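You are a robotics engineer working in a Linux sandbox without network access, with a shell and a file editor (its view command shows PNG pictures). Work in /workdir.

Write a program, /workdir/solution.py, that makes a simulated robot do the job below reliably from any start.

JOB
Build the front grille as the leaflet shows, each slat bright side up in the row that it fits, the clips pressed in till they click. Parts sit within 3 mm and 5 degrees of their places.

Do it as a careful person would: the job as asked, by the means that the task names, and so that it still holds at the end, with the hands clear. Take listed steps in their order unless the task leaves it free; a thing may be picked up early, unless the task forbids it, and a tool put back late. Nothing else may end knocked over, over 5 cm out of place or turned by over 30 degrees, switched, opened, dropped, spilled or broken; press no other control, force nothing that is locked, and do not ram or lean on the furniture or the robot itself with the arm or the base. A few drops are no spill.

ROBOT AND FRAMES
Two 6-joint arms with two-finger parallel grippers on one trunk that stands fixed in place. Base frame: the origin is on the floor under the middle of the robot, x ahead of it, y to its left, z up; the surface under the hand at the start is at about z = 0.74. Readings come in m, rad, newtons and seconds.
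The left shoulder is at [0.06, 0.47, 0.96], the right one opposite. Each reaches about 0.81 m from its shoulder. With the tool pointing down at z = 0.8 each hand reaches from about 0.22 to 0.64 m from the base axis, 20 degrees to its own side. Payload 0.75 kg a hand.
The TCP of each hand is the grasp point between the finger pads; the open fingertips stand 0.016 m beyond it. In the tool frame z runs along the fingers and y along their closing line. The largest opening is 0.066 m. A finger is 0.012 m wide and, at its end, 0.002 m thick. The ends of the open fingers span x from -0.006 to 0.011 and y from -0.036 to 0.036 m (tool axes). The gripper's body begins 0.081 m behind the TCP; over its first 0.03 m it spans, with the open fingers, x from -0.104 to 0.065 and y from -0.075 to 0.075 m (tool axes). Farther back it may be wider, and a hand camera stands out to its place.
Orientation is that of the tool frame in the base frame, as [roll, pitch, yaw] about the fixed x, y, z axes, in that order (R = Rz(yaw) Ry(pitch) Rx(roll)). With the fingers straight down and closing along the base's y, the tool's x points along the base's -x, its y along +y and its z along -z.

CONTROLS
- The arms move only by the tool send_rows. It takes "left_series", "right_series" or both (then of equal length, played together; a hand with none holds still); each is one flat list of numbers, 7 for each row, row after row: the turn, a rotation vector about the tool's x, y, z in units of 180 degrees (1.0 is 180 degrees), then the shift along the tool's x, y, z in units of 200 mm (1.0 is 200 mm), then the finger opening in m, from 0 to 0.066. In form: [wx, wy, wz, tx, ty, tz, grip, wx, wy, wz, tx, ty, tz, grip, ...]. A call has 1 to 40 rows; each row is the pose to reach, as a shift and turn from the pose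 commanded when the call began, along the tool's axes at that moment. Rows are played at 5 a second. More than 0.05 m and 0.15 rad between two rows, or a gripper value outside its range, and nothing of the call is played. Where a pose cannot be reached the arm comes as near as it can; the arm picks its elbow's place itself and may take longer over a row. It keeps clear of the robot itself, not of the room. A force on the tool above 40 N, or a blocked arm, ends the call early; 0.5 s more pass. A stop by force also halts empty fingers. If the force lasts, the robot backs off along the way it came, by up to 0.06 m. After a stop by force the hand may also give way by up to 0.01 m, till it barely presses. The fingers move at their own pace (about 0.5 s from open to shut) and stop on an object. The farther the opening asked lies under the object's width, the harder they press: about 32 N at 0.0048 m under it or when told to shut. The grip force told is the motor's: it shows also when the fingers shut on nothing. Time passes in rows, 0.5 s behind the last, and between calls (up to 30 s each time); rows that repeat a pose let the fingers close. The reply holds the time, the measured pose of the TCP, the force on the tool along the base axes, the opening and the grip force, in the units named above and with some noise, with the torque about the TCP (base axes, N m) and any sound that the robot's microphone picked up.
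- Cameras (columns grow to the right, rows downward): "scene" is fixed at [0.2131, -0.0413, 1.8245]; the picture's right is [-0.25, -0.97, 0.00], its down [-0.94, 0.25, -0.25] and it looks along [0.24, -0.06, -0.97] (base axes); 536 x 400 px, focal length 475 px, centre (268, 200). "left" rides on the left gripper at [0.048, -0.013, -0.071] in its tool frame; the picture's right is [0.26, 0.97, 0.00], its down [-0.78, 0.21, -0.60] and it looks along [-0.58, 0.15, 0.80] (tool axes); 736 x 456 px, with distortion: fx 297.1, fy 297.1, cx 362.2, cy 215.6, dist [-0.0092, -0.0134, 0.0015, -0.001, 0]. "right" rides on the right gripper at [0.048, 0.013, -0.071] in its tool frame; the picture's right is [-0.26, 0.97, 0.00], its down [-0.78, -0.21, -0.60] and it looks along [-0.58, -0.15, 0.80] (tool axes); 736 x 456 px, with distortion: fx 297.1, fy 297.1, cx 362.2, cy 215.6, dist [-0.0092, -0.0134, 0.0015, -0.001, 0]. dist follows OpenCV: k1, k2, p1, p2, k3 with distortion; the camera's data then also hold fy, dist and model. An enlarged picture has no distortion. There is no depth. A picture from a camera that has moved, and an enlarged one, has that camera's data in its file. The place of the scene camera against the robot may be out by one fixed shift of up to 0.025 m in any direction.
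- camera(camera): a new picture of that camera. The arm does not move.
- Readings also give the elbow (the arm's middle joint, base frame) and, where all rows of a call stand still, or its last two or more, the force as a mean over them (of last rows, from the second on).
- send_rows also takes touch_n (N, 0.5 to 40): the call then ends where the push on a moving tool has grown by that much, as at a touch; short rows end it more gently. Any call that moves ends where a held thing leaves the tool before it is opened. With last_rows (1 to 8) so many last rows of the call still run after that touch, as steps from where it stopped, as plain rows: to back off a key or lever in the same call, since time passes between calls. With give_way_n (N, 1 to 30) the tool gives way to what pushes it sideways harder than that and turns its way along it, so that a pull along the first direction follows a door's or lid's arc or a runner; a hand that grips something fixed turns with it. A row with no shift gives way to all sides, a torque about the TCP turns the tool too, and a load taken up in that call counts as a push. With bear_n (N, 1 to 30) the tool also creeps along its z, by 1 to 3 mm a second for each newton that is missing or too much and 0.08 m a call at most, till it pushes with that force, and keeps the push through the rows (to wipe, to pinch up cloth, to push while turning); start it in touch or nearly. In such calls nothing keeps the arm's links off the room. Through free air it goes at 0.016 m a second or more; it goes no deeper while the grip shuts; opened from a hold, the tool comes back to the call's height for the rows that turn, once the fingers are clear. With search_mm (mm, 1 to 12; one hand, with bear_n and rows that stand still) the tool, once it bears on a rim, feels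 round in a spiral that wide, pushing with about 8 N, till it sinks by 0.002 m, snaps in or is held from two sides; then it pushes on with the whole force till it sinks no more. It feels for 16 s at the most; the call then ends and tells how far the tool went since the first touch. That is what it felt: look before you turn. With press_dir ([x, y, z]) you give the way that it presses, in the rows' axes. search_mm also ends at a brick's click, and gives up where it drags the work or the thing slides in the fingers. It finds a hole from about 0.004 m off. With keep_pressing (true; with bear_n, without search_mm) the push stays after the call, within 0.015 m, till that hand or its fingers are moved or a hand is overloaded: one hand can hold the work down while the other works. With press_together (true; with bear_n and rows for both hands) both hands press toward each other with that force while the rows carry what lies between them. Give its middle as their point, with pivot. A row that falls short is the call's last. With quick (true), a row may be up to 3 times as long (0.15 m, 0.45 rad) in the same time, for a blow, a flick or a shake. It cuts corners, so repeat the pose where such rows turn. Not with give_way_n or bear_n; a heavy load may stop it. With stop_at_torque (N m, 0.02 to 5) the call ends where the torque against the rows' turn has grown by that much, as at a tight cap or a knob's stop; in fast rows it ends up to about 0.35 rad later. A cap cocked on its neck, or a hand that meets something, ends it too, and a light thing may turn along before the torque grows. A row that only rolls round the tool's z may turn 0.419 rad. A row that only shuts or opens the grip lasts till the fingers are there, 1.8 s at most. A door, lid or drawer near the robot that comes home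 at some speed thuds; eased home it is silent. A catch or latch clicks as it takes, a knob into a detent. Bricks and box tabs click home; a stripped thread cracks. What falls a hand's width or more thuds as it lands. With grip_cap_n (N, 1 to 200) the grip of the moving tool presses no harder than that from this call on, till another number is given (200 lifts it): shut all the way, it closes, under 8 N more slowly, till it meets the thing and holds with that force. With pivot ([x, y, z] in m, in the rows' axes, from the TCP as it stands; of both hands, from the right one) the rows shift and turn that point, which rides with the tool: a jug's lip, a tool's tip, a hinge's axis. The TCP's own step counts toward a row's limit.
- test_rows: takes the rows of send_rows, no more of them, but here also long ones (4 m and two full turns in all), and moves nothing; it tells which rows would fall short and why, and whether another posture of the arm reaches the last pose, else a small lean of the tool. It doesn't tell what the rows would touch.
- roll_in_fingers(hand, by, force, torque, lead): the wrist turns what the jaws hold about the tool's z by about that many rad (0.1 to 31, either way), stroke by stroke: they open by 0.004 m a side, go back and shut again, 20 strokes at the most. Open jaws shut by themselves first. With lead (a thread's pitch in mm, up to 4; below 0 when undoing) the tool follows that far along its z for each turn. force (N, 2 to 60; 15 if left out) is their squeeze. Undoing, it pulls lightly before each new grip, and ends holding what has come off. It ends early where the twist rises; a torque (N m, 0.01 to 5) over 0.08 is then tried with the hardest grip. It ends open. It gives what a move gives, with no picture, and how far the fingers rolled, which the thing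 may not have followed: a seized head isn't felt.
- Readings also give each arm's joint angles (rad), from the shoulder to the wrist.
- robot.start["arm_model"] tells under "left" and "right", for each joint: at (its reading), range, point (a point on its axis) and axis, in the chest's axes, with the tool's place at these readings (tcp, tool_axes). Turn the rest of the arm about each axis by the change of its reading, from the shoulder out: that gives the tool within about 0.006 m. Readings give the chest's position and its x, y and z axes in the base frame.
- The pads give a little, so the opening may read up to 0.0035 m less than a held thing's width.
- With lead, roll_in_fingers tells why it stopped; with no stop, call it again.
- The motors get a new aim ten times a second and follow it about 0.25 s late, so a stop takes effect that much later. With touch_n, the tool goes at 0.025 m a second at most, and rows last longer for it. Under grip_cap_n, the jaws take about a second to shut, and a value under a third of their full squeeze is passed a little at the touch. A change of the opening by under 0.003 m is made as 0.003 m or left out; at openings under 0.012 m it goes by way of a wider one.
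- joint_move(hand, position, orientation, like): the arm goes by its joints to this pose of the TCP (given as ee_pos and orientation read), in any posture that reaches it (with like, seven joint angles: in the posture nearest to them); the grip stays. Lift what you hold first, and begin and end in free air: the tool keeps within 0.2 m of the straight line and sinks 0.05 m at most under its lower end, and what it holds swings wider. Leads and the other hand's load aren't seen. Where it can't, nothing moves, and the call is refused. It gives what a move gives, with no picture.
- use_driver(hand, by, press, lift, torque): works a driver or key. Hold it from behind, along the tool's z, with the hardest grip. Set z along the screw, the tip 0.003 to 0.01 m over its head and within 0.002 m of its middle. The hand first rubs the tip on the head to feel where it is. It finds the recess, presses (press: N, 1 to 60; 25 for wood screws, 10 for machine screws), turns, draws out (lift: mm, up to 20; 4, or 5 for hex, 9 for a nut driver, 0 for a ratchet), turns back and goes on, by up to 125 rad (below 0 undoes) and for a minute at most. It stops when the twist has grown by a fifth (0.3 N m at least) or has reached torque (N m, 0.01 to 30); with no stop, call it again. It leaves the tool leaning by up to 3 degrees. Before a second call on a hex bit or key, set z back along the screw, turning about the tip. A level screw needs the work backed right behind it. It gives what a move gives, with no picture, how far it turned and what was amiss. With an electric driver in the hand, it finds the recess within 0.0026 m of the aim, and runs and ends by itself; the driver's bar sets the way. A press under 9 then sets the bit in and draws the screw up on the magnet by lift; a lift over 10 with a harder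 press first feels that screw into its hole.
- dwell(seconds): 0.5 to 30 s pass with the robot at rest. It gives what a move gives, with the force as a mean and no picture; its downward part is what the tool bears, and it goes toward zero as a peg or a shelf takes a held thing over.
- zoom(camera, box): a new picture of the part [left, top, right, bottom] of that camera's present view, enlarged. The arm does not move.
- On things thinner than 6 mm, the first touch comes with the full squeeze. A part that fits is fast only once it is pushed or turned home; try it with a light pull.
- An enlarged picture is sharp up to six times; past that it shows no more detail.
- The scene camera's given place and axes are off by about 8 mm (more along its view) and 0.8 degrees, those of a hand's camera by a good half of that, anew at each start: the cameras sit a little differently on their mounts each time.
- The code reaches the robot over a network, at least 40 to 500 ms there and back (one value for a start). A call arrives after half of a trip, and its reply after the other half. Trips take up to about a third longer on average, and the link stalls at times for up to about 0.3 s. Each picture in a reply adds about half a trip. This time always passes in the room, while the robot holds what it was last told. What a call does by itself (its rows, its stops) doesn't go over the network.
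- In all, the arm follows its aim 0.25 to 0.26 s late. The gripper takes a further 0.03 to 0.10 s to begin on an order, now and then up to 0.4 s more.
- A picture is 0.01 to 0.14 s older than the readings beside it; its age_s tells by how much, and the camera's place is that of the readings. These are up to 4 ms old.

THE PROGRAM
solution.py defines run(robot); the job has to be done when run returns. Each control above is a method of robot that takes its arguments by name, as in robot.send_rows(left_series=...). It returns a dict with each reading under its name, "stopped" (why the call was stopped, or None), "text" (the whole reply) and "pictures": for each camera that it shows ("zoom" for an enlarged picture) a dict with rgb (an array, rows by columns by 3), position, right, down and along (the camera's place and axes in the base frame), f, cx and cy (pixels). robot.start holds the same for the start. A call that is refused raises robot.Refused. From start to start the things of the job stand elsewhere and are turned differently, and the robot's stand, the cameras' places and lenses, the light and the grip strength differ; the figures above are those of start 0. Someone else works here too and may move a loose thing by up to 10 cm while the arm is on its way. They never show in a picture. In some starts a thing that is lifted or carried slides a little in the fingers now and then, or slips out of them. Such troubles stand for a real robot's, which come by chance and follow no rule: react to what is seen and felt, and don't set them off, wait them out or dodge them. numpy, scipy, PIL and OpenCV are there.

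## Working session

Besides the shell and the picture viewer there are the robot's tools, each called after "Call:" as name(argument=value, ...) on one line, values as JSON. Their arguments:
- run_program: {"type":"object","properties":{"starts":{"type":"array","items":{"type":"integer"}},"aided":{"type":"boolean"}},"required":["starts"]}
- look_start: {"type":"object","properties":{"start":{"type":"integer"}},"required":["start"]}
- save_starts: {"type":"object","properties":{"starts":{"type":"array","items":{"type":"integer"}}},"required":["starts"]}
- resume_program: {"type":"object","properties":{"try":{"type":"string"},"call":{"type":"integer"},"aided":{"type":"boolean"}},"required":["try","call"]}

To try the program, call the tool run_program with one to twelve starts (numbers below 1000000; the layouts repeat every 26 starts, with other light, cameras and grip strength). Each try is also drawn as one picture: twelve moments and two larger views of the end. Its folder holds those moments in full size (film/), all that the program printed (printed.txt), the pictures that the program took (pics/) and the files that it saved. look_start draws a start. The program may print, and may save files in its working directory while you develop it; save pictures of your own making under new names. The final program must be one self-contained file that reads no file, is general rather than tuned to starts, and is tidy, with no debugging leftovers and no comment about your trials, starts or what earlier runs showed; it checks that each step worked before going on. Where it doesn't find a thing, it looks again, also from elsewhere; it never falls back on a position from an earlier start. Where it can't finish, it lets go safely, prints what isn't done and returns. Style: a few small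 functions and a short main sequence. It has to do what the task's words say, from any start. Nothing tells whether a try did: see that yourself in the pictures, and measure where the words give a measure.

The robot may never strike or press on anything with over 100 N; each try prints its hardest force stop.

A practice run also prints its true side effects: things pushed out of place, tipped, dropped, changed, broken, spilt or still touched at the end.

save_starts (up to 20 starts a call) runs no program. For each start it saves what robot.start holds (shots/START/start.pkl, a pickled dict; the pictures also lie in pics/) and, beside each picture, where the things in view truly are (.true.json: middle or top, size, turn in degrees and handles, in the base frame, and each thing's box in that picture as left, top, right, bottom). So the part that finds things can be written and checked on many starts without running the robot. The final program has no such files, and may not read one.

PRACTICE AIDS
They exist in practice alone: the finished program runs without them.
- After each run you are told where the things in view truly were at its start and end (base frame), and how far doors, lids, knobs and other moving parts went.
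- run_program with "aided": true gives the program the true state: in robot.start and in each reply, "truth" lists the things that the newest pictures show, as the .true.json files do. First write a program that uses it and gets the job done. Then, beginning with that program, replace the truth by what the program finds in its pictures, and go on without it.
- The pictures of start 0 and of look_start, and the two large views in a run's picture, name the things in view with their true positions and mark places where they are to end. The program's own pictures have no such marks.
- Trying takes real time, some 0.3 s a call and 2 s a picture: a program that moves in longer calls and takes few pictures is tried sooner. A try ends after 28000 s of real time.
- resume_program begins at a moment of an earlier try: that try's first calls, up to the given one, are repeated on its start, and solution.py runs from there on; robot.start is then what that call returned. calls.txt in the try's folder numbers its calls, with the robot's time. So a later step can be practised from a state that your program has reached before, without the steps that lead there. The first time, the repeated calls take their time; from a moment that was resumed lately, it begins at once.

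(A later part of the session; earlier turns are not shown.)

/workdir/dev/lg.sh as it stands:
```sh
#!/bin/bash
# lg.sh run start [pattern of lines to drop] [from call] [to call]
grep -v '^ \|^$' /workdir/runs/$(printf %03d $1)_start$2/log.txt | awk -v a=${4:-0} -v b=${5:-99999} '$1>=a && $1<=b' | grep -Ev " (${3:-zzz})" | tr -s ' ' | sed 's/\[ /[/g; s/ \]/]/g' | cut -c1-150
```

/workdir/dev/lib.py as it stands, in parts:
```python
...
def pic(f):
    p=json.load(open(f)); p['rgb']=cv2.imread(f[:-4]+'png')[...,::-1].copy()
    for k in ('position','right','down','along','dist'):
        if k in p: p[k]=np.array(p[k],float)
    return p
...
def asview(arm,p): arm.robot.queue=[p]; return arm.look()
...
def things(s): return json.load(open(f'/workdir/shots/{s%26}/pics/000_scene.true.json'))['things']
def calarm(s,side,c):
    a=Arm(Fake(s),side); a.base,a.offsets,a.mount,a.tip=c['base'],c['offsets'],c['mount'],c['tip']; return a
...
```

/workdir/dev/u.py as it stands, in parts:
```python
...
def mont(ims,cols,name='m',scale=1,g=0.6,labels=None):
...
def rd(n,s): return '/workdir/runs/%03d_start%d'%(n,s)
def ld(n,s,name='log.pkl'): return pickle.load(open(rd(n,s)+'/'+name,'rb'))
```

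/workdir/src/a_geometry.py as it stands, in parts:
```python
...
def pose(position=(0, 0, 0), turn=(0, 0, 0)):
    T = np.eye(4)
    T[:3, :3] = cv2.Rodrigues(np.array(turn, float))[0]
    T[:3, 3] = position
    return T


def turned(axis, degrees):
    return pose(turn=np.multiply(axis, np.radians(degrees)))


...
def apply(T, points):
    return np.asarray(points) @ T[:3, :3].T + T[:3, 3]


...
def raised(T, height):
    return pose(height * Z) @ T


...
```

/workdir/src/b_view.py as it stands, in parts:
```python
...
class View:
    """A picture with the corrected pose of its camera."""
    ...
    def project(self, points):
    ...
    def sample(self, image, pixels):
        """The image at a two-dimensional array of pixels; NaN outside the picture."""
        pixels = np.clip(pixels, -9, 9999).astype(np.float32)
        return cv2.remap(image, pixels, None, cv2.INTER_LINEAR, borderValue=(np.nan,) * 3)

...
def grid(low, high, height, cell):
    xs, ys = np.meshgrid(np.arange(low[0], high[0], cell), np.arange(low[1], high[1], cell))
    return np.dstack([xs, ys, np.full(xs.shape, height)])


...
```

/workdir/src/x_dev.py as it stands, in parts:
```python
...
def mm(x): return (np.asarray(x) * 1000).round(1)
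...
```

```bash
cd /workdir; dev/lg.sh 25 1 'settle|things|calibrated|fingers|slat [0-9]{3}|frame|travel|giver' 140 | awk '/lowered/{n++; if(n>4) next} !/lowered/{n=0} {print}' | sed 's/make good \[[^]]*\]/mg/'
```

```text
148 mg [0.4 -0.1 0.3]
149 closed right 9.0 10.0 [2.2 0.5 1.2 0.8 -6. 5.9]
162 lowered -6.0 [-0.1 0.1 0.1] [-8.9, -6.2, 10.7]
170 SEATED [-0.8 -0.2 -0.5 -0. -3.2 -3.8]
170 ===== slat 3 0
181 plan 9.4 l [32.3 0. -4.2] 32 c2.6 0.022; l [32.3 0. -4.2] 32 c6.8 0.019;
187 mg [0.8 0.2 0.4]
188 closed left 9.0 10.0 [-0.4 -1.1 0.1 2.7 -1.2 -0.1]
202 lowered -6.0 [1.2 -3.4 4.7] [-5.7, 8.0, 7.7]
210 lowered -6.0 [1.8 -3. 4.6] [-9.3, 10.9, 8.3]
217 lowered -6.0 [1.6 -2.3 4.8] [-8.8, 11.8, 9.5]
224 lowered -6.0 [1.3 -1.7 4.1] [-11.9, 17.1, 11.1]
265 SEATED [13. 4.7 7.4 0.3 -73.8 9.5]
265 ===== slat 4 0
276 plan 7.7 l [33. 0. -4.6] 24 c1.9 0.022; l [33. 0. -4.6] 24 c5.8 0.019;
283 mg [0.9 0.4 -0.1]
284 closed left 9.0 10.0 [-1. 1. -0. -0.5 -7.1 3.2]
294 lowered -6.0 [1.1 -0.2 0.3] [-3.4, 6.3, 8.5]
303 SEATED [0.9 0.6 -0. -0. -3.3 -0.]
303 ===== slat 5 0
314 plan 6.7 l [-2. 0. -4.6] 24 c1.0 0.022; l [-2. 0. -4.6] 24 c5.6 0.019;
320 mg [0.1 -0.6 0.1]
321 closed left 9.0 10.0 [0.3 -0.1 -0.3 1.3 -1.3 1.1]
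333 lowered -0.0 [1.5 -3.8 8.1] [2.3, -3.9, 4.7]
341 lowered -6.0 [1.4 -0.4 1.1] [-2.5, 7.0, 6.9]
350 SEATED [1.2 0.4 0.4 0. 0. 0.]
350 ===== the surround 0
361 surround 0.81 0.96 [0.7 0.1 -1.1 -0.7 -3.8 -16.]
361 plan 0.3 r [0. -85. 7.] 0 c0.3 0.032; r [0. -85. 7.] 0 c0.0 0.029;
367 mg [0.9 0.6 -0.4]
368 closed right 19.5 20.0 [-0.8 -1. -0.2 5.6 -1.5 -0.3]
376 lowered -6.0 [0.2 0.8 6.4] [-4.3, -4.3, 21.6]
381 lowered -6.0 [1.1 1.8 6.5] [-6.0, -6.5, 19.5]
390 lowered -6.0 [2.1 1.9 4.9] [-3.1, -4.6, 18.3]
398 lowered -6.0 [2.4 -0. 4.6] [-4.8, -5.2, 17.3]
432 SEATED 0.79 [-0.1 4.7 8.9 41.6 -42.4 -8.6]
432 ===== clip 1 0
446 clip 1.0 0.93 [543. -0.4 32.8] [-0. -0.08 1.]
446 clip 0.62 0.11 [510.5 -4.8 4.] [0.04 -1. -0.01]
446 plan 3.0 l [0. 0. 4.7] 33 c1.7 0.029; l [0. 0. 4.7] 33 c1.3 0.026;
454 mg [-0.4 0.4 -0.4]
455 closed left 16.2 17.0 [1. -0.5 -0.3 2. 4.9 -0.8]
457 stand 0.59 0.08
465 lowered 24.0 [2.4 -1.4 32.] [-0.7, 1.3, 7.1]
467 lowered 24.0 [1.6 -1.7 32.] [0.1, -0.2, 6.4]
471 lowered 24.0 [2. -1.6 31.7] [-1.8, 0.5, 7.0]
474 lowered 24.0 [1.3 -1.4 31.5] [-1.3, -0.3, 6.8]
512 press 46.0 [16. -11.5 -9.3] [1.4, -1.6, 16.5] 0
513 CLICK False
513 ===== clip 2 0
527 clip 1.0 0.86 [543.3 -110.6 32.8] [0. -0. 1.]
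527 clip 0.97 0.65 [554.4 -74.7 14.5] [0.97 -0.07 0.23]
527 clip 0.76 0.21 [514.8 -106.8 16.1] [0. -0. 1.]
527 clip 0.76 0.2 [516. -68.3 20.1] [-0. 0. 1.]
527 clip 0.71 0.17 [515.7 -89.7 18.4] [-0. 0. 1.]
527 clip 0.69 0.25 [514.1 -119.9 12.9] [0. 0. 1.]
527 clip 0.69 0.23 [540.9 -70.4 11.] [-0.88 0.45 -0.12]
527 plan 1.4 r [0. 0. 4.] 24 c0.7 0.029; r [0. 0. 4.] 24 c0.7 0.026;
536 mg [-0.3 -0.6 -0.2]
537 closed right 16.2 17.0 [0.4 -0.1 -0.1 -1.5 4. 5.7]
539 stand 0.55 0.0
548 lowered -6.0 [1. 1.1 0.5] [-2.3, -4.0, 10.4]
569 press 18.0 [1.5 1.9 0.1] [-3.0, -8.1, 21.2] 1
570 CLICK True
570 ===== clip 3 0
593 clip 0.94 0.67 [552.9 -75.4 13.5] [0.98 -0.09 0.19]
593 clip 0.76 0.16 [511. -54.2 5.9] [-0.22 -0.98 0.01]
593 clip 0.75 0.19 [516. -69.2 27.8] [0.06 -0.99 0.09]
593 clip 0.73 0.16 [516.5 -39.6 29.7] [0.11 0.95 -0.29]
593 clip 0.72 0.19 [515.7 -96.7 25.7] [0.04 -0.99 0.14]
593 clip 0.66 0.22 [515.3 -115.2 19.4] [-0.01 -0.78 0.63]
593 clip 0.65 0.24 [539.7 -70.4 13.3] [-0.87 0.48 0.02]
593 plan 34.1 r [2.8 0. -17.8] 113 c15.6 0.013; l [3.7 0. 6.6] 113 c0.0 None; r [0. 0. 2.] 0 c0.0 None; r [0. 0. 2.] 0 c0.0 0.026;
603 mg [-5.3 -1.5 -7.6]
604 ===== clip 3 1
627 clip 0.93 0.67 [557.5 -69.6 12.6] [0.97 -0.12 0.21]
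627 clip 0.65 0.26 [510.9 -96.2 29.5] [-0. 0. 1.]
627 clip 0.62 0.27 [510.3 -108.4 31.] [0. 0. 1.]
627 clip 0.61 0.34 [511.8 -73.1 27.8] [-0.01 -0. 1.]
627 plan 41.4 r [-2.9 0. -18.3] 103 c22.9 0.018; l [-3.9 0. 5.9] 103 c0.0 None; r [0. 0. 2.] 0 c0.0 None; r [0. 0. 2.] 0 c0.0 0.026;
641 mg [-8.3 -0.7 -10.8]
642 ===== clip 3 2
665 clip 0.93 0.64 [560.3 -64.7 13.4] [0.97 -0.12 0.2]
665 plan 41.4 r [4.4 0. -12.] 103 c21.9 0.013; l [3.4 0. 7.1] 122 c0.0 None; r [0. 0. 2.] 0 c0.0 None; r [0. 0. 2.] 0 c0.0 0.026;
674 mg [-3. -1.4 -4.2]
```

```bash
cd /workdir && dev/lg.sh 25 17 'settle|things|calibrated|fingers|travel|giver|make good' 0 300| awk '/lowered/{n++; if(n>4) next} !/lowered/{n=0} {print}' | sed 's/make good \[[^]]*\]/mg/'
```

```text
66 ===== slat 1 0
78 slat 333.6 0 106.0 [26. 34. 28. 34.] [20. 26. 24. 28.] 25.4 -8.4
78 slat 321.9 0 101.0 [33. 33. 22. 31.] [25. 28. 21. 29.] 23.6 -25.4
78 plan 16.9 l [33. 0. -4.6] 24 c1.8 0.022; r [2.7 0. -4.2] 33 c0.0 None; r [2.7 0. -4.2] 33 c5.1 0.019;
89 closed left 9.0 10.0 [0.5 -0.4 -1.2 -0.9 1. -1.3]
100 closed right 9.0 10.0 [1.4 2. 1.6 -2.1 1.2 1.]
116 lowered -6.0 [2.3 0.4 6.5] [-14.0, -11.3, 16.2]
122 lowered -0.0 [1.8 1.7 7.7] [-7.9, -5.4, 9.2]
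130 lowered -6.0 [1.6 0.8 6.6] [-14.5, -11.2, 17.4]
136 lowered -0.0 [2.4 1.7 7.7] [-11.0, -7.6, 10.3]
177 frame 0.91 [-0.8 -3.4 -10.5]
177 slat 330.4 0 115.0 [24. 22. 21. 23.] [14. 13. 13. 14.] 23.5 -2.8
177 SEATED [-0.2 0.1 -0.1 0. 2.8 -1.8]
177 ===== slat 2 0
188 slat 322.3 0 99.0 [27. 34. 23. 32.] [18. 27. 19. 26.] 24.6 -9.4
188 slat 283.6 0 119.0 [34. 31. 27. 26.] [25. 26. 23. 20.] 28.3 11.2
194 slat 318.6 0 74.0 [30. 33. 23. 21.] [22. 24. 26. 20.] 10.5 -98.0
194 plan 18.2 l [33. 0. -4.6] 24 c3.0 0.022; r [2.7 0. -4.2] 33 c0.0 None; r [2.7 0. -4.2] 33 c5.2 0.019;
204 closed left 7.6 10.0 [0.2 0.2 0.1 -0.1 -6.7 -1.3]
216 closed right 8.3 10.0 [2.3 2.8 1.2 -0.8 -9.3 -1.]
228 lowered -6.0 [1.7 0.2 -2.6] [-6.2, -4.1, 4.2]
236 frame 0.96 [-0. -0.3 1.9]
236 slat 307.6 0 111.0 [23. 25. 24. 31.] [14. 14. 14. 20.] 22.6 3.4
236 SEATED [-5. -0.2 -0.1 -0. -3.4 -1.3]
236 ===== slat 3 0
247 slat 298.3 90.0 29.0 [29. 29. 33. 35.] [30. 32. 36. 32.] 9.8 -2.8
253 slat 284.8 0 120.0 [38. 30. 29. 23.] [29. 24. 26. 18.] 26.0 -7.3
253 slat 320.8 0 98.0 [30. 31. 24. 31.] [19. 25. 22. 25.] 25.9 -6.0
259 slat 285.5 0 98.0 [27. 30. 32. 32.] [20. 23. 25. 27.] 25.4 -3.1
268 slat 364.4 0 133.0 [18. 0. 30. 32.] [12. 0. 27. 28.] -56.2 450.1
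268 slat 321.6 0 115.0 [31. 33. 28. 28.] [23. 25. 25. 22.] 24.9 -5.8
274 slat 285.5 0 108.0 [29. 32. 30. 28.] [23. 24. 24. 23.] 25.3 -3.2
274 slat 325.4 0 91.0 [29. 31. 27. 24.] [25. 25. 26. 22.] 21.6 -20.4
280 slat 298.7 90.0 31.0 [31. 32. 32. 29.] [34. 35. 35. 30.] 9.6 -1.8
280 TROUBLE the slat is nowhere to be seen
280 ===== slat 3 1
291 slat 298.8 90.0 29.0 [29. 29. 34. 30.] [30. 32. 35. 32.] 9.2 -1.2
297 slat 285.6 0 122.0 [35. 33. 29. 27.] [27. 26. 26. 21.] 25.6 -9.2
297 slat 322.2 0 105.0 [28. 34. 23. 32.] [18. 27. 20. 26.] 24.8 -4.3
```

```bash
cd /workdir/dev && cat > q2.py <<'E'
from lib import *
def tp(t): return pose(t['centre'])@turned(Z,t['yaw'])
n=int(sys.argv[1])
for s in map(int,sys.argv[2:]):
    o=ld(n,s,'out.pkl'); f0=[t for t in things(s) if t['name']=='grille frame'][0]
    W=o['frame']@inv(raised(tp(f0),-0.0145))
    for call,side,tool,held,name,tr in o['peeks']:
        P=tool@held; c=P[:3,3] if name=='grille slat' else apply(P,[0,0,0.0075 if name=='surround' else -0.009])
        t=min([t for t in tr if name in t['name'] and 'stand' not in t['name']],key=lambda t:norm(apply(W,t['centre'])-c),default=None)
        if t is None: print(s,call,name,'unseen'); continue
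        fr=[t for t in tr if t['name']=='grille frame']
        d=(apply(W,t['centre'])-c)@o['frame'][:3,:3]
        print(s,call,side[0],name[-4:],'lean %2.0f'%np.degrees(np.arccos(-tool[2,2])),'true-believed',mm(d),'tilt',t['tilt'],t['foot_top_z'] if name!='clip' else '',mm((np.array(fr[0]['centre'])-f0['centre'])@tp(f0)[:3,:3])[:2] if fr else '')
E
python3 q2.py 25 1 17 18; cd ..; dev/lg.sh 25 1 'settle|travel' 200 262;  dev/lg.sh 25 17 'settle|travel' 137 170
```

```text
1 102 r slat lean 23 true-believed [ 0.2  0.4 -0.3] tilt 0 [0.818, 0.835] [0. 0.]
1 154 r slat lean 24 true-believed [ 1.   1.2 -1.1] tilt 0 [0.818, 0.834] [0. 0.]
1 192 l slat lean 33 true-believed [ 3.8 -1.   0.6] tilt 1 [0.816, 0.835] [0. 0.]
1 287 l slat lean 24 true-believed [ 0.8 -0.9 -1. ] tilt 1 [0.818, 0.835] [-2.  -0.1]
1 325 l slat lean 24 true-believed [ 1.7 -1.7 -0.7] tilt 1 [0.815, 0.833] [-2.  -0.1]
1 371 r ound lean  1 true-believed [0.3 0.5 0.6] tilt 1 [0.829, 0.849] [-3.  -0.1]
1 459 l clip lean 34 true-believed [ 1.3 -0.3 -0. ] tilt 1  [-3.  -0.1]
1 541 r clip lean 25 true-believed [ 0.   0.2 -0.2] tilt 1  [-3.  -0.1]
17 105 r slat lean 33 true-believed [-0.4 -2.5 -1.4] tilt 1 [0.813, 0.832] [0. 0.]
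17 221 r slat lean 32 true-believed [-5.3 -2.5 16.3] tilt 8 [0.818, 0.864] [ 3.1 -1.9]
18 89 l slat lean  0 true-believed [ 0.9  1.4 -0.9] tilt 0 [0.816, 0.832] [0. 0.]
18 140 l slat lean  0 true-believed [ 0.5  1.1 -1.1] tilt 0 [0.816, 0.834] [-1.  0.]
18 296 r slat lean 12 true-believed [ 1.8 -1.  -0.7] tilt 1 [0.814, 0.832] [-1.  0.]
18 338 l slat lean  1 true-believed [ 2.1  1.8 -2.2] tilt 0 [0.815, 0.833] [-1.  0.]
18 388 l slat lean  0 true-believed [ 0.1  1.9 -1. ] tilt 0 [0.817, 0.835] [-1.  0.]
18 437 r ound lean 12 true-believed [ 0.7 -1.3  0.6] tilt 1 [0.831, 0.85] [-1.  0.]
18 485 l clip lean 33 true-believed [-1.5 -0.5 -1.9] tilt 0  [-1.  0.]
18 544 r clip lean 33 true-believed [ 0.1 -2.   0.9] tilt 1  [-1.  0.]
202 lowered -6.0 [1.2 -3.4 4.7] [-5.7, 8.0, 7.7]
210 lowered -6.0 [1.8 -3. 4.6] [-9.3, 10.9, 8.3]
217 lowered -6.0 [1.6 -2.3 4.8] [-8.8, 11.8, 9.5]
224 lowered -6.0 [1.3 -1.7 4.1] [-11.9, 17.1, 11.1]
230 lowered -6.0 [1.4 -2.4 4.6] [-10.4, 14.0, 10.2]
236 lowered -6.0 [3.4 -2.4 4.5] [-7.1, 10.4, 8.5]
245 lowered -6.0 [1.5 -2.7 4.7] [-6.6, 7.0, 7.3]
250 lowered -6.0 [2.6 -2.5 4.5] [-7.7, 10.3, 10.3]
256 lowered -6.0 [3.8 -2.2 3.6] [-4.1, 5.6, 6.6]
147 lowered -6.0 [1.8 1.8 6.2] [-14.5, -10.7, 15.3]
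151 lowered -0.0 [3.5 2. 7.5] [-1.9, -1.4, 4.9]
156 lowered 6.0 [3.6 2.6 15.5] [-5.7, -3.4, 8.2]
164 lowered 6.0 [3.8 0.3 14.6] [-9.9, -8.5, 10.4]
169 lowered -6.0 [1.1 3.3 -0.7] [-5.0, -3.0, 6.3]
```

```bash
cd /workdir/dev && cat >> lib.py <<'E'
def runviews(n,s,lo=0,hi=99999,kinds=('left','right')):
    "calibrated hand views of a run, by call number"
    o=ld(n,s,'out.pkl'); files=sorted((f for f in glob.glob(rd(n,s)+'/pics/*.json') if 'true' not in f),key=lambda f:int(os.path.basename(f).split('_')[0]))
    calls=[(i+1,e) for i,e in enumerate(o['log']) if e[0] in('camera','zoom')]; files=files[len(files)-len(calls):]; out=[]
    for (c,e),f in zip(calls,files):
        side=e[1]['camera']
        if lo<=c<=hi and side in kinds:
            p=pic(f)
            if side=='scene': v=View(p,o['scene'])
            else:
                a=calarm(s,side,o['cal'][side]); a.given_mount=o['given'][side] if 'given' in o else a.given_mount
                a.width=next(x[2][side+'_grip_width'] for x in o['log'][c::-1] if side+'_grip_width' in x[2]); v=asview(a,p); v.tool=v.T@inv(a.mount)
            v.call,v.side,v.pic=c,side,p; out.append(v)
    return out,o
def rect(v,T,lo,hi,z,cell):
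    return np.nan_to_num(v.sample(v.rgb,v.project(apply(T,grid(lo,hi,z,cell)))))[::-1]
E
python3 - <<'E'
from lib import *
vs,o=runviews(25,1,160,170); print([v.call for v in vs])
ims=[rect(v,o['frame'],[x,-0.075],[x+0.075,0.075],0.024,0.00025) for v in vs[:2] for x in(-0.19,0.115)]
mont(ims,4,'m',1,g=0.45)
E
```

```text
[167, 170]
```

View /workdir/tmp/m.png

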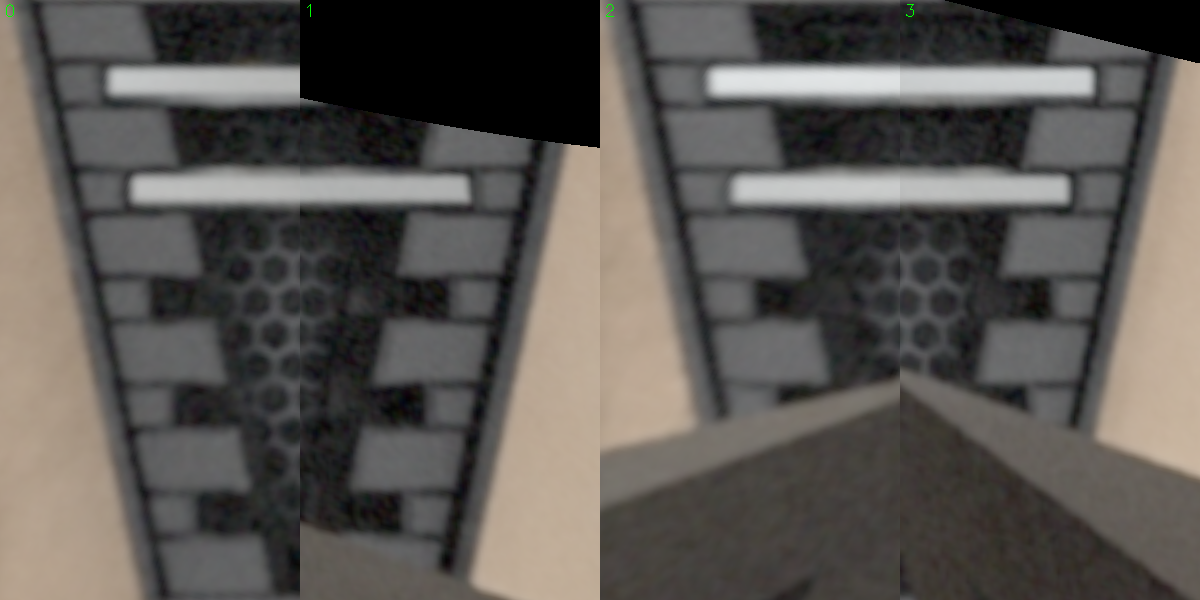

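```bash
cd /workdir && ls && wc -l src/* && cat mk.sh && cat src/a_geometry.py src/b_view.py src/c_arm.py
```

```text
dev
mk.sh
pics
runs
shots
solution.py
src
start0
tmp
  125 src/a_geometry.py
  167 src/b_view.py
  182 src/c_arm.py
  173 src/d_calibrate.py
  149 src/e_parts.py
  158 src/f_bench.py
  128 src/g_plan.py
  158 src/h_hands.py
  130 src/i_job.py
   32 src/x_dev.py
    8 src/x_full.py
   12 src/x_hand.py
   17 src/x_jam.py
   21 src/x_res.py
   11 src/x_scene.py
   52 src/x_slat.py
   69 src/x_sur.py
   34 src/x_survey.py
 1626 total
#!/bin/bash
cd /workdir/src; cat [a-w]_*.py x_dev.py x_$1.py > ../solution.py; python3 -c "import ast;ast.parse(open('../solution.py').read())"
"""Builds the front grille: five slats, the surround and four push clips.

The arms calibrate themselves on the frame's honeycomb. Parts are found with the scene
camera, measured with the hand cameras, and looked at again after every step.
Poses are 4x4 matrices; lengths are in metres.
"""
import collections
import functools
import heapq
import itertools

import cv2
import numpy as np
from numpy.linalg import inv, norm
from scipy.optimize import least_squares
from scipy.spatial import ConvexHull, cKDTree
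from scipy.spatial.transform import Rotation

TABLE = 0.74
X, Y, Z = np.eye(3)


class Trouble(Exception):
    """A step did not go as planned."""


# ---------------------------------------------------------------- geometry

def pose(position=(0, 0, 0), turn=(0, 0, 0)):
    T = np.eye(4)
    T[:3, :3] = cv2.Rodrigues(np.array(turn, float))[0]
    T[:3, 3] = position
    return T


def turned(axis, degrees):
    return pose(turn=np.multiply(axis, np.radians(degrees)))


def turn_of(T):
    return cv2.Rodrigues(np.ascontiguousarray(T[:3, :3]))[0].ravel()


def apply(T, points):
    return np.asarray(points) @ T[:3, :3].T + T[:3, 3]


def stepped(T, step):
    """T shifted by step[:3] and turned about its own origin by step[3:], in world axes."""
    return pose(T[:3, 3] + step[:3], step[3:]) @ pose(-T[:3, 3]) @ T


def step_to(A, B):
    return np.r_[B[:3, 3] - A[:3, 3], turn_of(B @ inv(A))]


def raised(T, height):
    return pose(height * Z) @ T


def unit(vector):
    return vector / norm(vector, axis=-1, keepdims=True)


def axes_along(position, way):
    """The pose whose x axis points that way and whose y axis is level."""
    T, level = pose(position), unit(np.cross(Z, way))
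    T[:3, :3] = np.c_[unit(way), level, np.cross(unit(way), level)]
    return T


def yaw_of(T):
    return np.arctan2(T[1, 0], T[0, 0])


def prism(corners, low, high):
    return np.array([[x, y, z] for z in (low, high) for x, y in corners])


def rectangle(half_x, half_y):
    return np.array([[1, 1], [-1, 1], [-1, -1], [1, -1]]) * [half_x, half_y]


def box(low, high):
    return np.array(list(itertools.product(*zip(low, high))), float)


def circle(radius, count=16):
    angles = np.arange(count) * 2 * np.pi / count
    return radius * np.c_[np.cos(angles), np.sin(angles)]


def along(starts, ends, spacing):
    """Evenly spaced points on segments, and each point's direction."""
    points, ways = [], []
    for a, b in zip(starts, ends):
        count = max(1, round(norm(b - a) / spacing))
        points.append(a + np.outer((np.arange(count) + 0.5) / count, b - a))
        ways.append(np.tile(unit(b - a), (count, 1)))
    return np.vstack(points), np.vstack(ways)


class Body:
    """Convex solids, each given by its corners."""

    def __init__(self, solids):
        self.solids = solids
        hulls = [ConvexHull(corners) for corners in solids]
        self.planes = [np.unique(hull.equations.round(7), axis=0) for hull in hulls]
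        edges = [hull.points[sorted(pair)] for hull in hulls for face in hull.simplices
                 for pair in itertools.combinations(face, 2)]
        points = [np.linspace(a, b, 2 + min(20, int(norm(b - a) / 0.006))) for a, b in edges]
        self.points = np.unique(np.vstack(points).round(6), axis=0)
        self.middle = (self.points.min(axis=0) + self.points.max(axis=0)) / 2
        self.radius = norm(self.points - self.middle, axis=1).max()

    def distance(self, points):
        return min((planes[:, :3] @ points.T + planes[:, 3:]).max(axis=0).min() for planes in self.planes)


def gap(a, A, b, B):
    """How far the body a at the pose A is from b at B; below zero where they overlap."""
    T = inv(B) @ A
    apart = norm(apply(T, a.middle) - b.middle) - a.radius - b.radius
    return apart if apart > 0.03 else min(b.distance(apply(T, a.points)), a.distance(apply(inv(T), b.points)))
# ---------------------------------------------------------------- pictures

AREA = np.array([[0.2, -0.8], [0.8, 0.8]])


def camera_pose(picture):
    u, _, v = np.linalg.svd(np.c_[picture["right"], picture["down"], picture["along"]])
    T = pose(picture["position"])
    T[:3, :3] = u @ v
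    return T


class View:
    """A picture with the corrected pose of its camera."""

    def __init__(self, picture, T):
        self.T, self.f = T, picture["f"]
        self.centre = np.array([picture["cx"], picture["cy"]]) - 0.5
        self.dist = picture.get("dist", np.zeros(5))
        self.rgb = cv2.GaussianBlur(picture["rgb"].astype(np.float32), (0, 0), 0.6)
        self.light = self.rgb.mean(axis=2)
        self.warmth = self.rgb[..., 0] - self.rgb[..., 2]

    def project(self, points):
        x, y, z = np.moveaxis(apply(inv(self.T), points), -1, 0)
        z = np.maximum(z, 1e-6)
        x, y = x / z, y / z
        k1, k2, p1, p2, _ = self.dist
        r2 = np.minimum(x * x + y * y, 3)
        k = 1 + k1 * r2 + k2 * r2 * r2
        bent = [x * k + 2 * p1 * x * y + p2 * (r2 + 2 * x * x),
                y * k + 2 * p2 * x * y + p1 * (r2 + 2 * y * y)]
        return np.stack(bent, axis=-1) * self.f + self.centre

    def sample(self, image, pixels):
        """The image at a two-dimensional array of pixels; NaN outside the picture."""
        pixels = np.clip(pixels, -9, 9999).astype(np.float32)
        return cv2.remap(image, pixels, None, cv2.INTER_LINEAR, borderValue=(np.nan,) * 3)

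    def hide(self, T, solids, margin=5):
        """Blanks out what lies behind convex solids."""
        mask = np.zeros(self.light.shape, np.uint8)
        for corners in solids:
            points, _ = along(*silhouette(self, T, [corners]), 0.002)
            points = apply(T, points)
            pixels = self.project(points[apply(inv(self.T), points)[:, 2] > 0.004])
            if len(pixels):
                cv2.fillConvexPoly(mask, cv2.convexHull(np.int32(pixels)), 1)
        mask = cv2.dilate(mask, np.ones((2 * margin + 1,) * 2)) > 0
        self.rgb[mask] = self.light[mask] = self.warmth[mask] = np.nan


def usual(view, image):
    """The image's value on the bare table."""
    top = view.sample(np.dstack([image, view.warmth / (view.light + 20)]), view.project(grid(*AREA, TABLE, 0.005)))
    return np.median(top[..., 0][top[..., 1] > 0.12])


def greyness(view):
    """One on metal, paper and black plastic; zero on the table."""
    return np.nan_to_num(np.clip(1.5 - 2 * view.warmth / usual(view, view.warmth), 0, 1))


def blackness(view):
    return np.clip(2.5 - 4 * view.rgb[..., 0] / usual(view, view.rgb[..., 0]), 0, 1)


def yellowness(view):
    return np.nan_to_num(view.warmth / (view.rgb[..., 0] + 20))


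def narrow(view, image, width):
    """The image without the things in it that are wider than width."""
    radius = int(width / 2 * view.f / (view.T[2, 3] - TABLE) * abs(view.T[2, 2]))
    return cv2.morphologyEx(image, cv2.MORPH_TOPHAT, np.ones((2 * radius + 1,) * 2))


def grid(low, high, height, cell):
    xs, ys = np.meshgrid(np.arange(low[0], high[0], cell), np.arange(low[1], high[1], cell))
    return np.dstack([xs, ys, np.full(xs.shape, height)])


def silhouette(view, T, solids):
    """The outlines of convex solids as segments that have the outside on their left."""
    starts, ends = [], []
    for corners in solids:
        seen = apply(inv(view.T) @ T, corners)
        flat = (seen[:, :2] / np.maximum(seen[:, 2:], 0.005)).astype(np.float32)
        hull = cv2.convexHull(flat, returnPoints=False).ravel()
        starts += list(corners[hull])
        ends += list(corners[np.roll(hull, -1)])
    return starts, ends


def find_edges(view, image, points, ways, reach):
    """Where the image rises most steeply outward, near each point of an outline."""
    pixels = view.project(points)
    ahead = unit(view.project(points + 1e-4 * ways) - pixels + 1e-9)
    outward = ahead[:, ::-1] * [1, -1]
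    offsets = np.arange(-reach - 1, reach + 1.1, 0.5)
    lines = pixels[:, None] + offsets[:, None] * outward[:, None]
    profile = sum(view.sample(image, lines + k * ahead[:, None]) for k in (-1, 0, 1)) / 3
    rise = np.nan_to_num(profile[:, 4:] - profile[:, :-4])
    peak = np.clip(rise.argmax(axis=1), 1, rise.shape[1] - 2)
    before, best, after = (rise[np.arange(len(peak)), peak + k] for k in (-1, 0, 1))
    fine = np.clip(0.25 * (after - before) / np.maximum(2 * best - before - after, 1e-6), -0.5, 0.5)
    return pixels + (offsets[peak + 2] + fine)[:, None] * outward, outward, best


def fit_outline(T, views, outline, image_of, spread, reaches, spacing=0.004):
    """Refines the pose T until outline(view, T) lies on the edges in the pictures.

    spread is the uncertainty of T in its own axes. Returns the pose and the share of the
    visible outline that is borne out.
    """
    step, spread = np.zeros(6), np.asarray(spread, float) + 1e-9
    images = [image_of(view) for view in views]

    def at(step):
        return T @ pose(step[:3] * spread[:3], step[3:] * spread[3:])

    def misses(step):
        return np.concatenate([((view.project(apply(at(step), points)) - found) * outward).sum(axis=1)
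                               for view, points, found, outward in matches])

    for reach in reaches:
        matches, visible, now = [], 0, at(step)
        for view, image in zip(views, images):
            points, ways = along(*outline(view, now), spacing)
            seen = np.isfinite(view.sample(image, view.project(apply(now, points))[None])[0])
            found, outward, rise = find_edges(view, image, apply(now, points), ways @ now[:3, :3].T, reach)
            good = seen & (rise > max(4, 0.35 * np.percentile(rise, 90)))
            matches.append((view, points[good], found[good], outward[good]))
            visible += seen.sum()
        step = least_squares(lambda s: np.r_[misses(s), s], step, loss="cauchy",
                             f_scale=max(0.7, reach / 5)).x
    return at(step), (np.abs(misses(step)) < 1.2).sum() / max(visible, 12)


def best_matches(view, image, area, height, cell, polygons, yaws, margin):
    """The flat poses at which a shape stands out from its surroundings, with scores, best first."""
    def stamp(canvas, T, corner):
        corners = [np.int32(16 * (p @ T[:2, :2].T + T[:2, 3] - corner) / cell) for p in polygons]
        for polygon in corners:
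            cv2.fillPoly(canvas, [polygon], 1, shift=4)
        return canvas, cv2.dilate(canvas, np.ones((2 * round(margin / cell) + 1,) * 2))

    top = np.nan_to_num(view.sample(image, view.project(grid(*area, height, cell))))
    radius = int((max(norm(p, axis=1).max() for p in polygons) + margin) / cell) + 2
    best, best_yaw = np.full(top.shape, -1.0), np.zeros(top.shape)
    for yaw in yaws:
        shape, wider = stamp(np.zeros((2 * radius + 1,) * 2, np.uint8), turned(Z, yaw), -radius * cell)
        kernel = shape / shape.sum() - (wider - shape) / (wider - shape).sum()
        score = cv2.filter2D(top, -1, kernel, borderType=cv2.BORDER_CONSTANT)
        best_yaw[score > best], best = yaw, np.maximum(best, score)
    while True:
        row, column = np.unravel_index(best.argmax(), best.shape)
        T = pose([*(area[0] + cell * np.array([column, row])), height]) @ turned(Z, best_yaw[row, column])
        yield best[row, column], T
        best[stamp(np.zeros(top.shape, np.uint8), T, area[0])[1] > 0] = best[row, column] = -1


def triangulate(views, points):
    """The point nearest to the rays from each view through its point."""
    rays = [unit(point - view.T[:3, 3]) for view, point in zip(views, points)]
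    across = [np.eye(3) - np.outer(ray, ray) for ray in rays]
    return np.linalg.solve(sum(across), sum(A @ point for A, point in zip(across, points)))
# ---------------------------------------------------------------- arms

UPPER_ARM, FOREARM, HAND = np.array([0.05955, 0, 0.3]), 0.3, 0.199744
LOW = np.array([-2.0, -1.7, 0.5, -2.9, 0.25, -2.95])
HIGH = np.array([2.0, 1.2, 2.3, 2.9, 1.9, 2.95])
DOWN = turned(Y, 180)
OPEN = 0.066
FINGER = np.array([[15.7, -1.5, 8.3, 2.2], [-10, -10.7, 13.5, 13.3],
                   [-30, -18, 22, 24], [-74, -33, 34, 31]]) / 1000


def finger_solids(width):
    """Each finger as convex pieces between its cross-sections (z, x from, x to, thickness)."""
    rings = [[[x, width / 2 + y, z] for x in (near, far) for y in (0, thick)] for z, near, far, thick in FINGER]
    return [np.array(a + b) * [1, side, 1] for a, b in zip(rings, rings[1:]) for side in (1, -1)]


def forward(shoulder, q):
    T = pose(shoulder, q[0] * Z) @ pose(turn=q[1] * Y) @ pose(UPPER_ARM, (q[2] - np.pi / 2) * Y)
    T = T @ pose(FOREARM * X, q[3] * X) @ pose(turn=q[4] * Y) @ pose(turn=q[5] * X)
    return T @ pose(HAND * X, np.pi / 2 * Y)


def inverse(shoulder, T):
    """Joint angles with the elbow up and the wrist bent down; None if out of reach."""
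    x, y, z = T[:3, 3] - HAND * T[:3, 2] - shoulder
    upper, span, kink = norm(UPPER_ARM), norm([x, y, z]), np.arctan2(UPPER_ARM[0], UPPER_ARM[2])
    if not 0.1 < span < upper + FOREARM - 1e-5:
        return None
    lift = np.arccos((upper ** 2 + span ** 2 - FOREARM ** 2) / (2 * upper * span))
    bend = np.arccos((upper ** 2 + FOREARM ** 2 - span ** 2) / (2 * upper * FOREARM))
    q = [np.arctan2(y, x), np.arctan2(np.hypot(x, y), z) - lift - kink, np.pi - bend + kink]
    M = pose(turn=(np.pi / 2 - q[1] - q[2]) * Y) @ pose(turn=-q[0] * Z) @ T
    wrist = [np.arctan2(M[1, 2], -M[2, 2]), np.arccos(M[0, 2]), np.arctan2(M[0, 1], -M[0, 0])]
    return np.array(q + wrist)


class Arm:
    """One arm. Poses are true ones; joint angles are those that the motors read."""

    def __init__(self, robot, side):
        self.robot, self.side = robot, side
        self.shoulder = np.array([0.06, 0.47 if side == "left" else -0.47, 0.96])
        self.base, self.offsets, self.tip = np.eye(4), np.zeros(6), np.eye(4)
        self.clicks = 0
        self.take(robot.start)
        self.given_mount = inv(self.read) @ camera_pose(robot.start["pictures"][side])
        self.mount = self.given_mount
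        self.grip, self.load, self.held = OPEN, None, None
        self.way, self.error = np.zeros(6), np.zeros(6)
        self.parked = np.array([1.07 * np.sign(self.shoulder[1]), -0.1, 1.6, 0, 1.5, 0])
        self.aim, self.goal, self.lost = None, self.q, True

    def take(self, reply):
        self.reply = reply
        turn = Rotation.from_euler("xyz", reply[self.side + "_orientation"]).as_rotvec()
        self.read = pose(reply[self.side + "_ee_pos"], turn)
        self.q = inverse(self.shoulder, self.read)
        self.width = reply[self.side + "_grip_width"]
        self.clicks += "snap" in str(reply.get("heard"))

    def tool(self, q=None):
        return self.base @ forward(self.shoulder, (self.q if q is None else q) + self.offsets) @ self.tip

    def solve(self, T):
        q = inverse(self.shoulder, inv(self.base) @ T @ inv(self.tip))
        if q is None:
            return None
        q = q - self.offsets
        return q if (q > LOW).all() and (q < HIGH).all() else None

    def command(self, q):
        """The pose to command so that sag and friction leave the joints at q."""
        reach = norm((forward(self.shoulder, q)[:3, 3] - self.shoulder)[:2])
        sag = np.array([0, 0.038, 0.019, 0, 0.004, 0]) * reach
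        friction = np.array([0.005, 0.026 * reach, 0.007, 0.002, 0.003, 0.004])
        return forward(self.shoulder, q - sag + friction * self.way - self.error)

    def jump(self, q):
        """Goes to q by the joints, which also makes the commanded pose known."""
        self.way, self.error = np.zeros(6), np.zeros(6)
        aim, mirror = self.command(q), -1 if self.side == "left" else 1
        self.take(self.robot.joint_move(
            hand=self.side, position=aim[:3, 3].tolist(),
            orientation=Rotation.from_matrix(aim[:3, :3]).as_euler("xyz").tolist(),
            like=(np.insert(q, 2, 0) * [mirror, 1, 1, 1, mirror, 1, mirror]).tolist()))
        self.aim, self.goal, self.lost = aim, q, False

    def send(self, aims, **options):
        """Plays commanded poses; tells whether all of them were played."""
        rows, last = [], self.aim
        for aim in aims:
            step = step_to(last, aim)
            count = int(max(norm(step[:3]) / 0.048, norm(step[3:]) / 0.145)) + 1
            rows += [stepped(last, step * (k + 1) / count) for k in range(count)]
            last = aim
        for first in range(0, len(rows), 40):
            moves = [inv(self.aim) @ row for row in rows[first:first + 40]]
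            series = [[*turn_of(move) / np.pi, *move[:3, 3] / 0.2, self.grip] for move in moves]
            self.take(self.robot.send_rows(**{self.side + "_series": np.ravel(series).tolist()},
                                           **options))
            self.aim = self.aim @ moves[-1]
            if self.reply["stopped"]:
                self.aim, self.goal, self.lost = self.read, self.q, True
                return False
        return True

    def follow(self, path, rest=None, **options):
        aims = []
        for q in path:
            self.way = np.clip(self.way + (q - self.goal) / 0.002, -1, 1)
            self.goal = q
            aims.append(self.command(q))
        if rest is not None:
            aims.append(aims[-1])
            self.way = rest
        return self.send(aims + [self.command(self.goal)], **options)

    def swing(self, a, b, pace=0.04):
        """Rows of joint angles from a to b that start and end gently."""
        probes = [self.tool(a + (b - a) * t) for t in np.linspace(0, 1, 9)]
        steps = np.array([step_to(A, B) for A, B in zip(probes, probes[1:])])
        size = np.maximum(norm(steps[:, :3], axis=1), 0.3 * norm(steps[:, 3:], axis=1)).max()
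        count = int(8 * size / pace) + 1
        shares = np.cumsum([0.5] + [1] * (count - 1) + [0.5]) / count
        return [a + (b - a) * share for share in shares]

    def line(self, A, B, pace):
        """Rows of joint angles for a straight move; None if part of it is out of reach."""
        step = step_to(A, B)
        count = int(max(norm(step[:3]), 0.2 * norm(step[3:])) / pace) + 1
        path = [self.solve(stepped(A, step * (k + 1) / count)) for k in range(count)]
        return None if any(q is None for q in path) else path

    def slide(self, T, pace=0.006, **options):
        path = self.line(self.tool(self.goal), T, pace)
        if path is None:
            raise Trouble("a straight move is out of reach")
        return self.follow(path, **options)

    def settle(self, T, onward, tolerance=0.0007):
        """Comes to rest at T with each joint's friction taken up toward the pose onward."""
        q, beyond = self.solve(T), self.solve(onward)
        if q is None or beyond is None:
            raise Trouble("a pose is out of reach")
        run_up = np.sign(beyond - q) * [0.010, 0.016, 0.012, 0.012, 0.012, 0.016]
        for attempt in range(7):
            self.follow([q - run_up * share for share in (1, 1, 0.7, 0.4, 0.15, 0)], np.clip((beyond - q) / 0.008, -1, 1))
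            miss = step_to(self.tool(), T)
            self.error += (self.q - q) * (1 if attempt == 0 else 0.5)
            if norm(miss[:2]) + 0.1 * abs(miss[5]) < tolerance * (1 + attempt / 6) and abs(miss[2]) < 2 * tolerance:
                break
        LOG('settle', attempt, mm(miss))

    def make_good(self):
        """Takes up what the last move fell short by; returns what is still missing."""
        error = self.error
        for _ in range(3):
            miss = step_to(self.tool(), self.tool(self.goal))[:3]
            if norm(miss) < 0.0012:
                break
            self.error = self.error + 0.7 * (self.q - self.goal)
            self.follow([self.goal])
        self.error = error
        LOG('make good', mm(miss), mm(step_to(self.tool(), self.tool(self.goal))[:3]))
        return norm(step_to(self.tool(), self.tool(self.goal))[:3])

    def set_grip(self, width, **options):
        self.grip = width
        return self.send([self.aim] * 2, **options)

    def look(self, window=None):
        if window is None:
            picture = self.robot.camera(camera=self.side)["pictures"][self.side]
        else:
            picture = self.robot.zoom(camera=self.side, box=list(window))["pictures"]["zoom"]
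        q = inverse(self.shoulder, camera_pose(picture) @ inv(self.given_mount))
        view = View(picture, self.tool(q) @ self.mount)
        view.q, view.width = q, self.width
        return view
```

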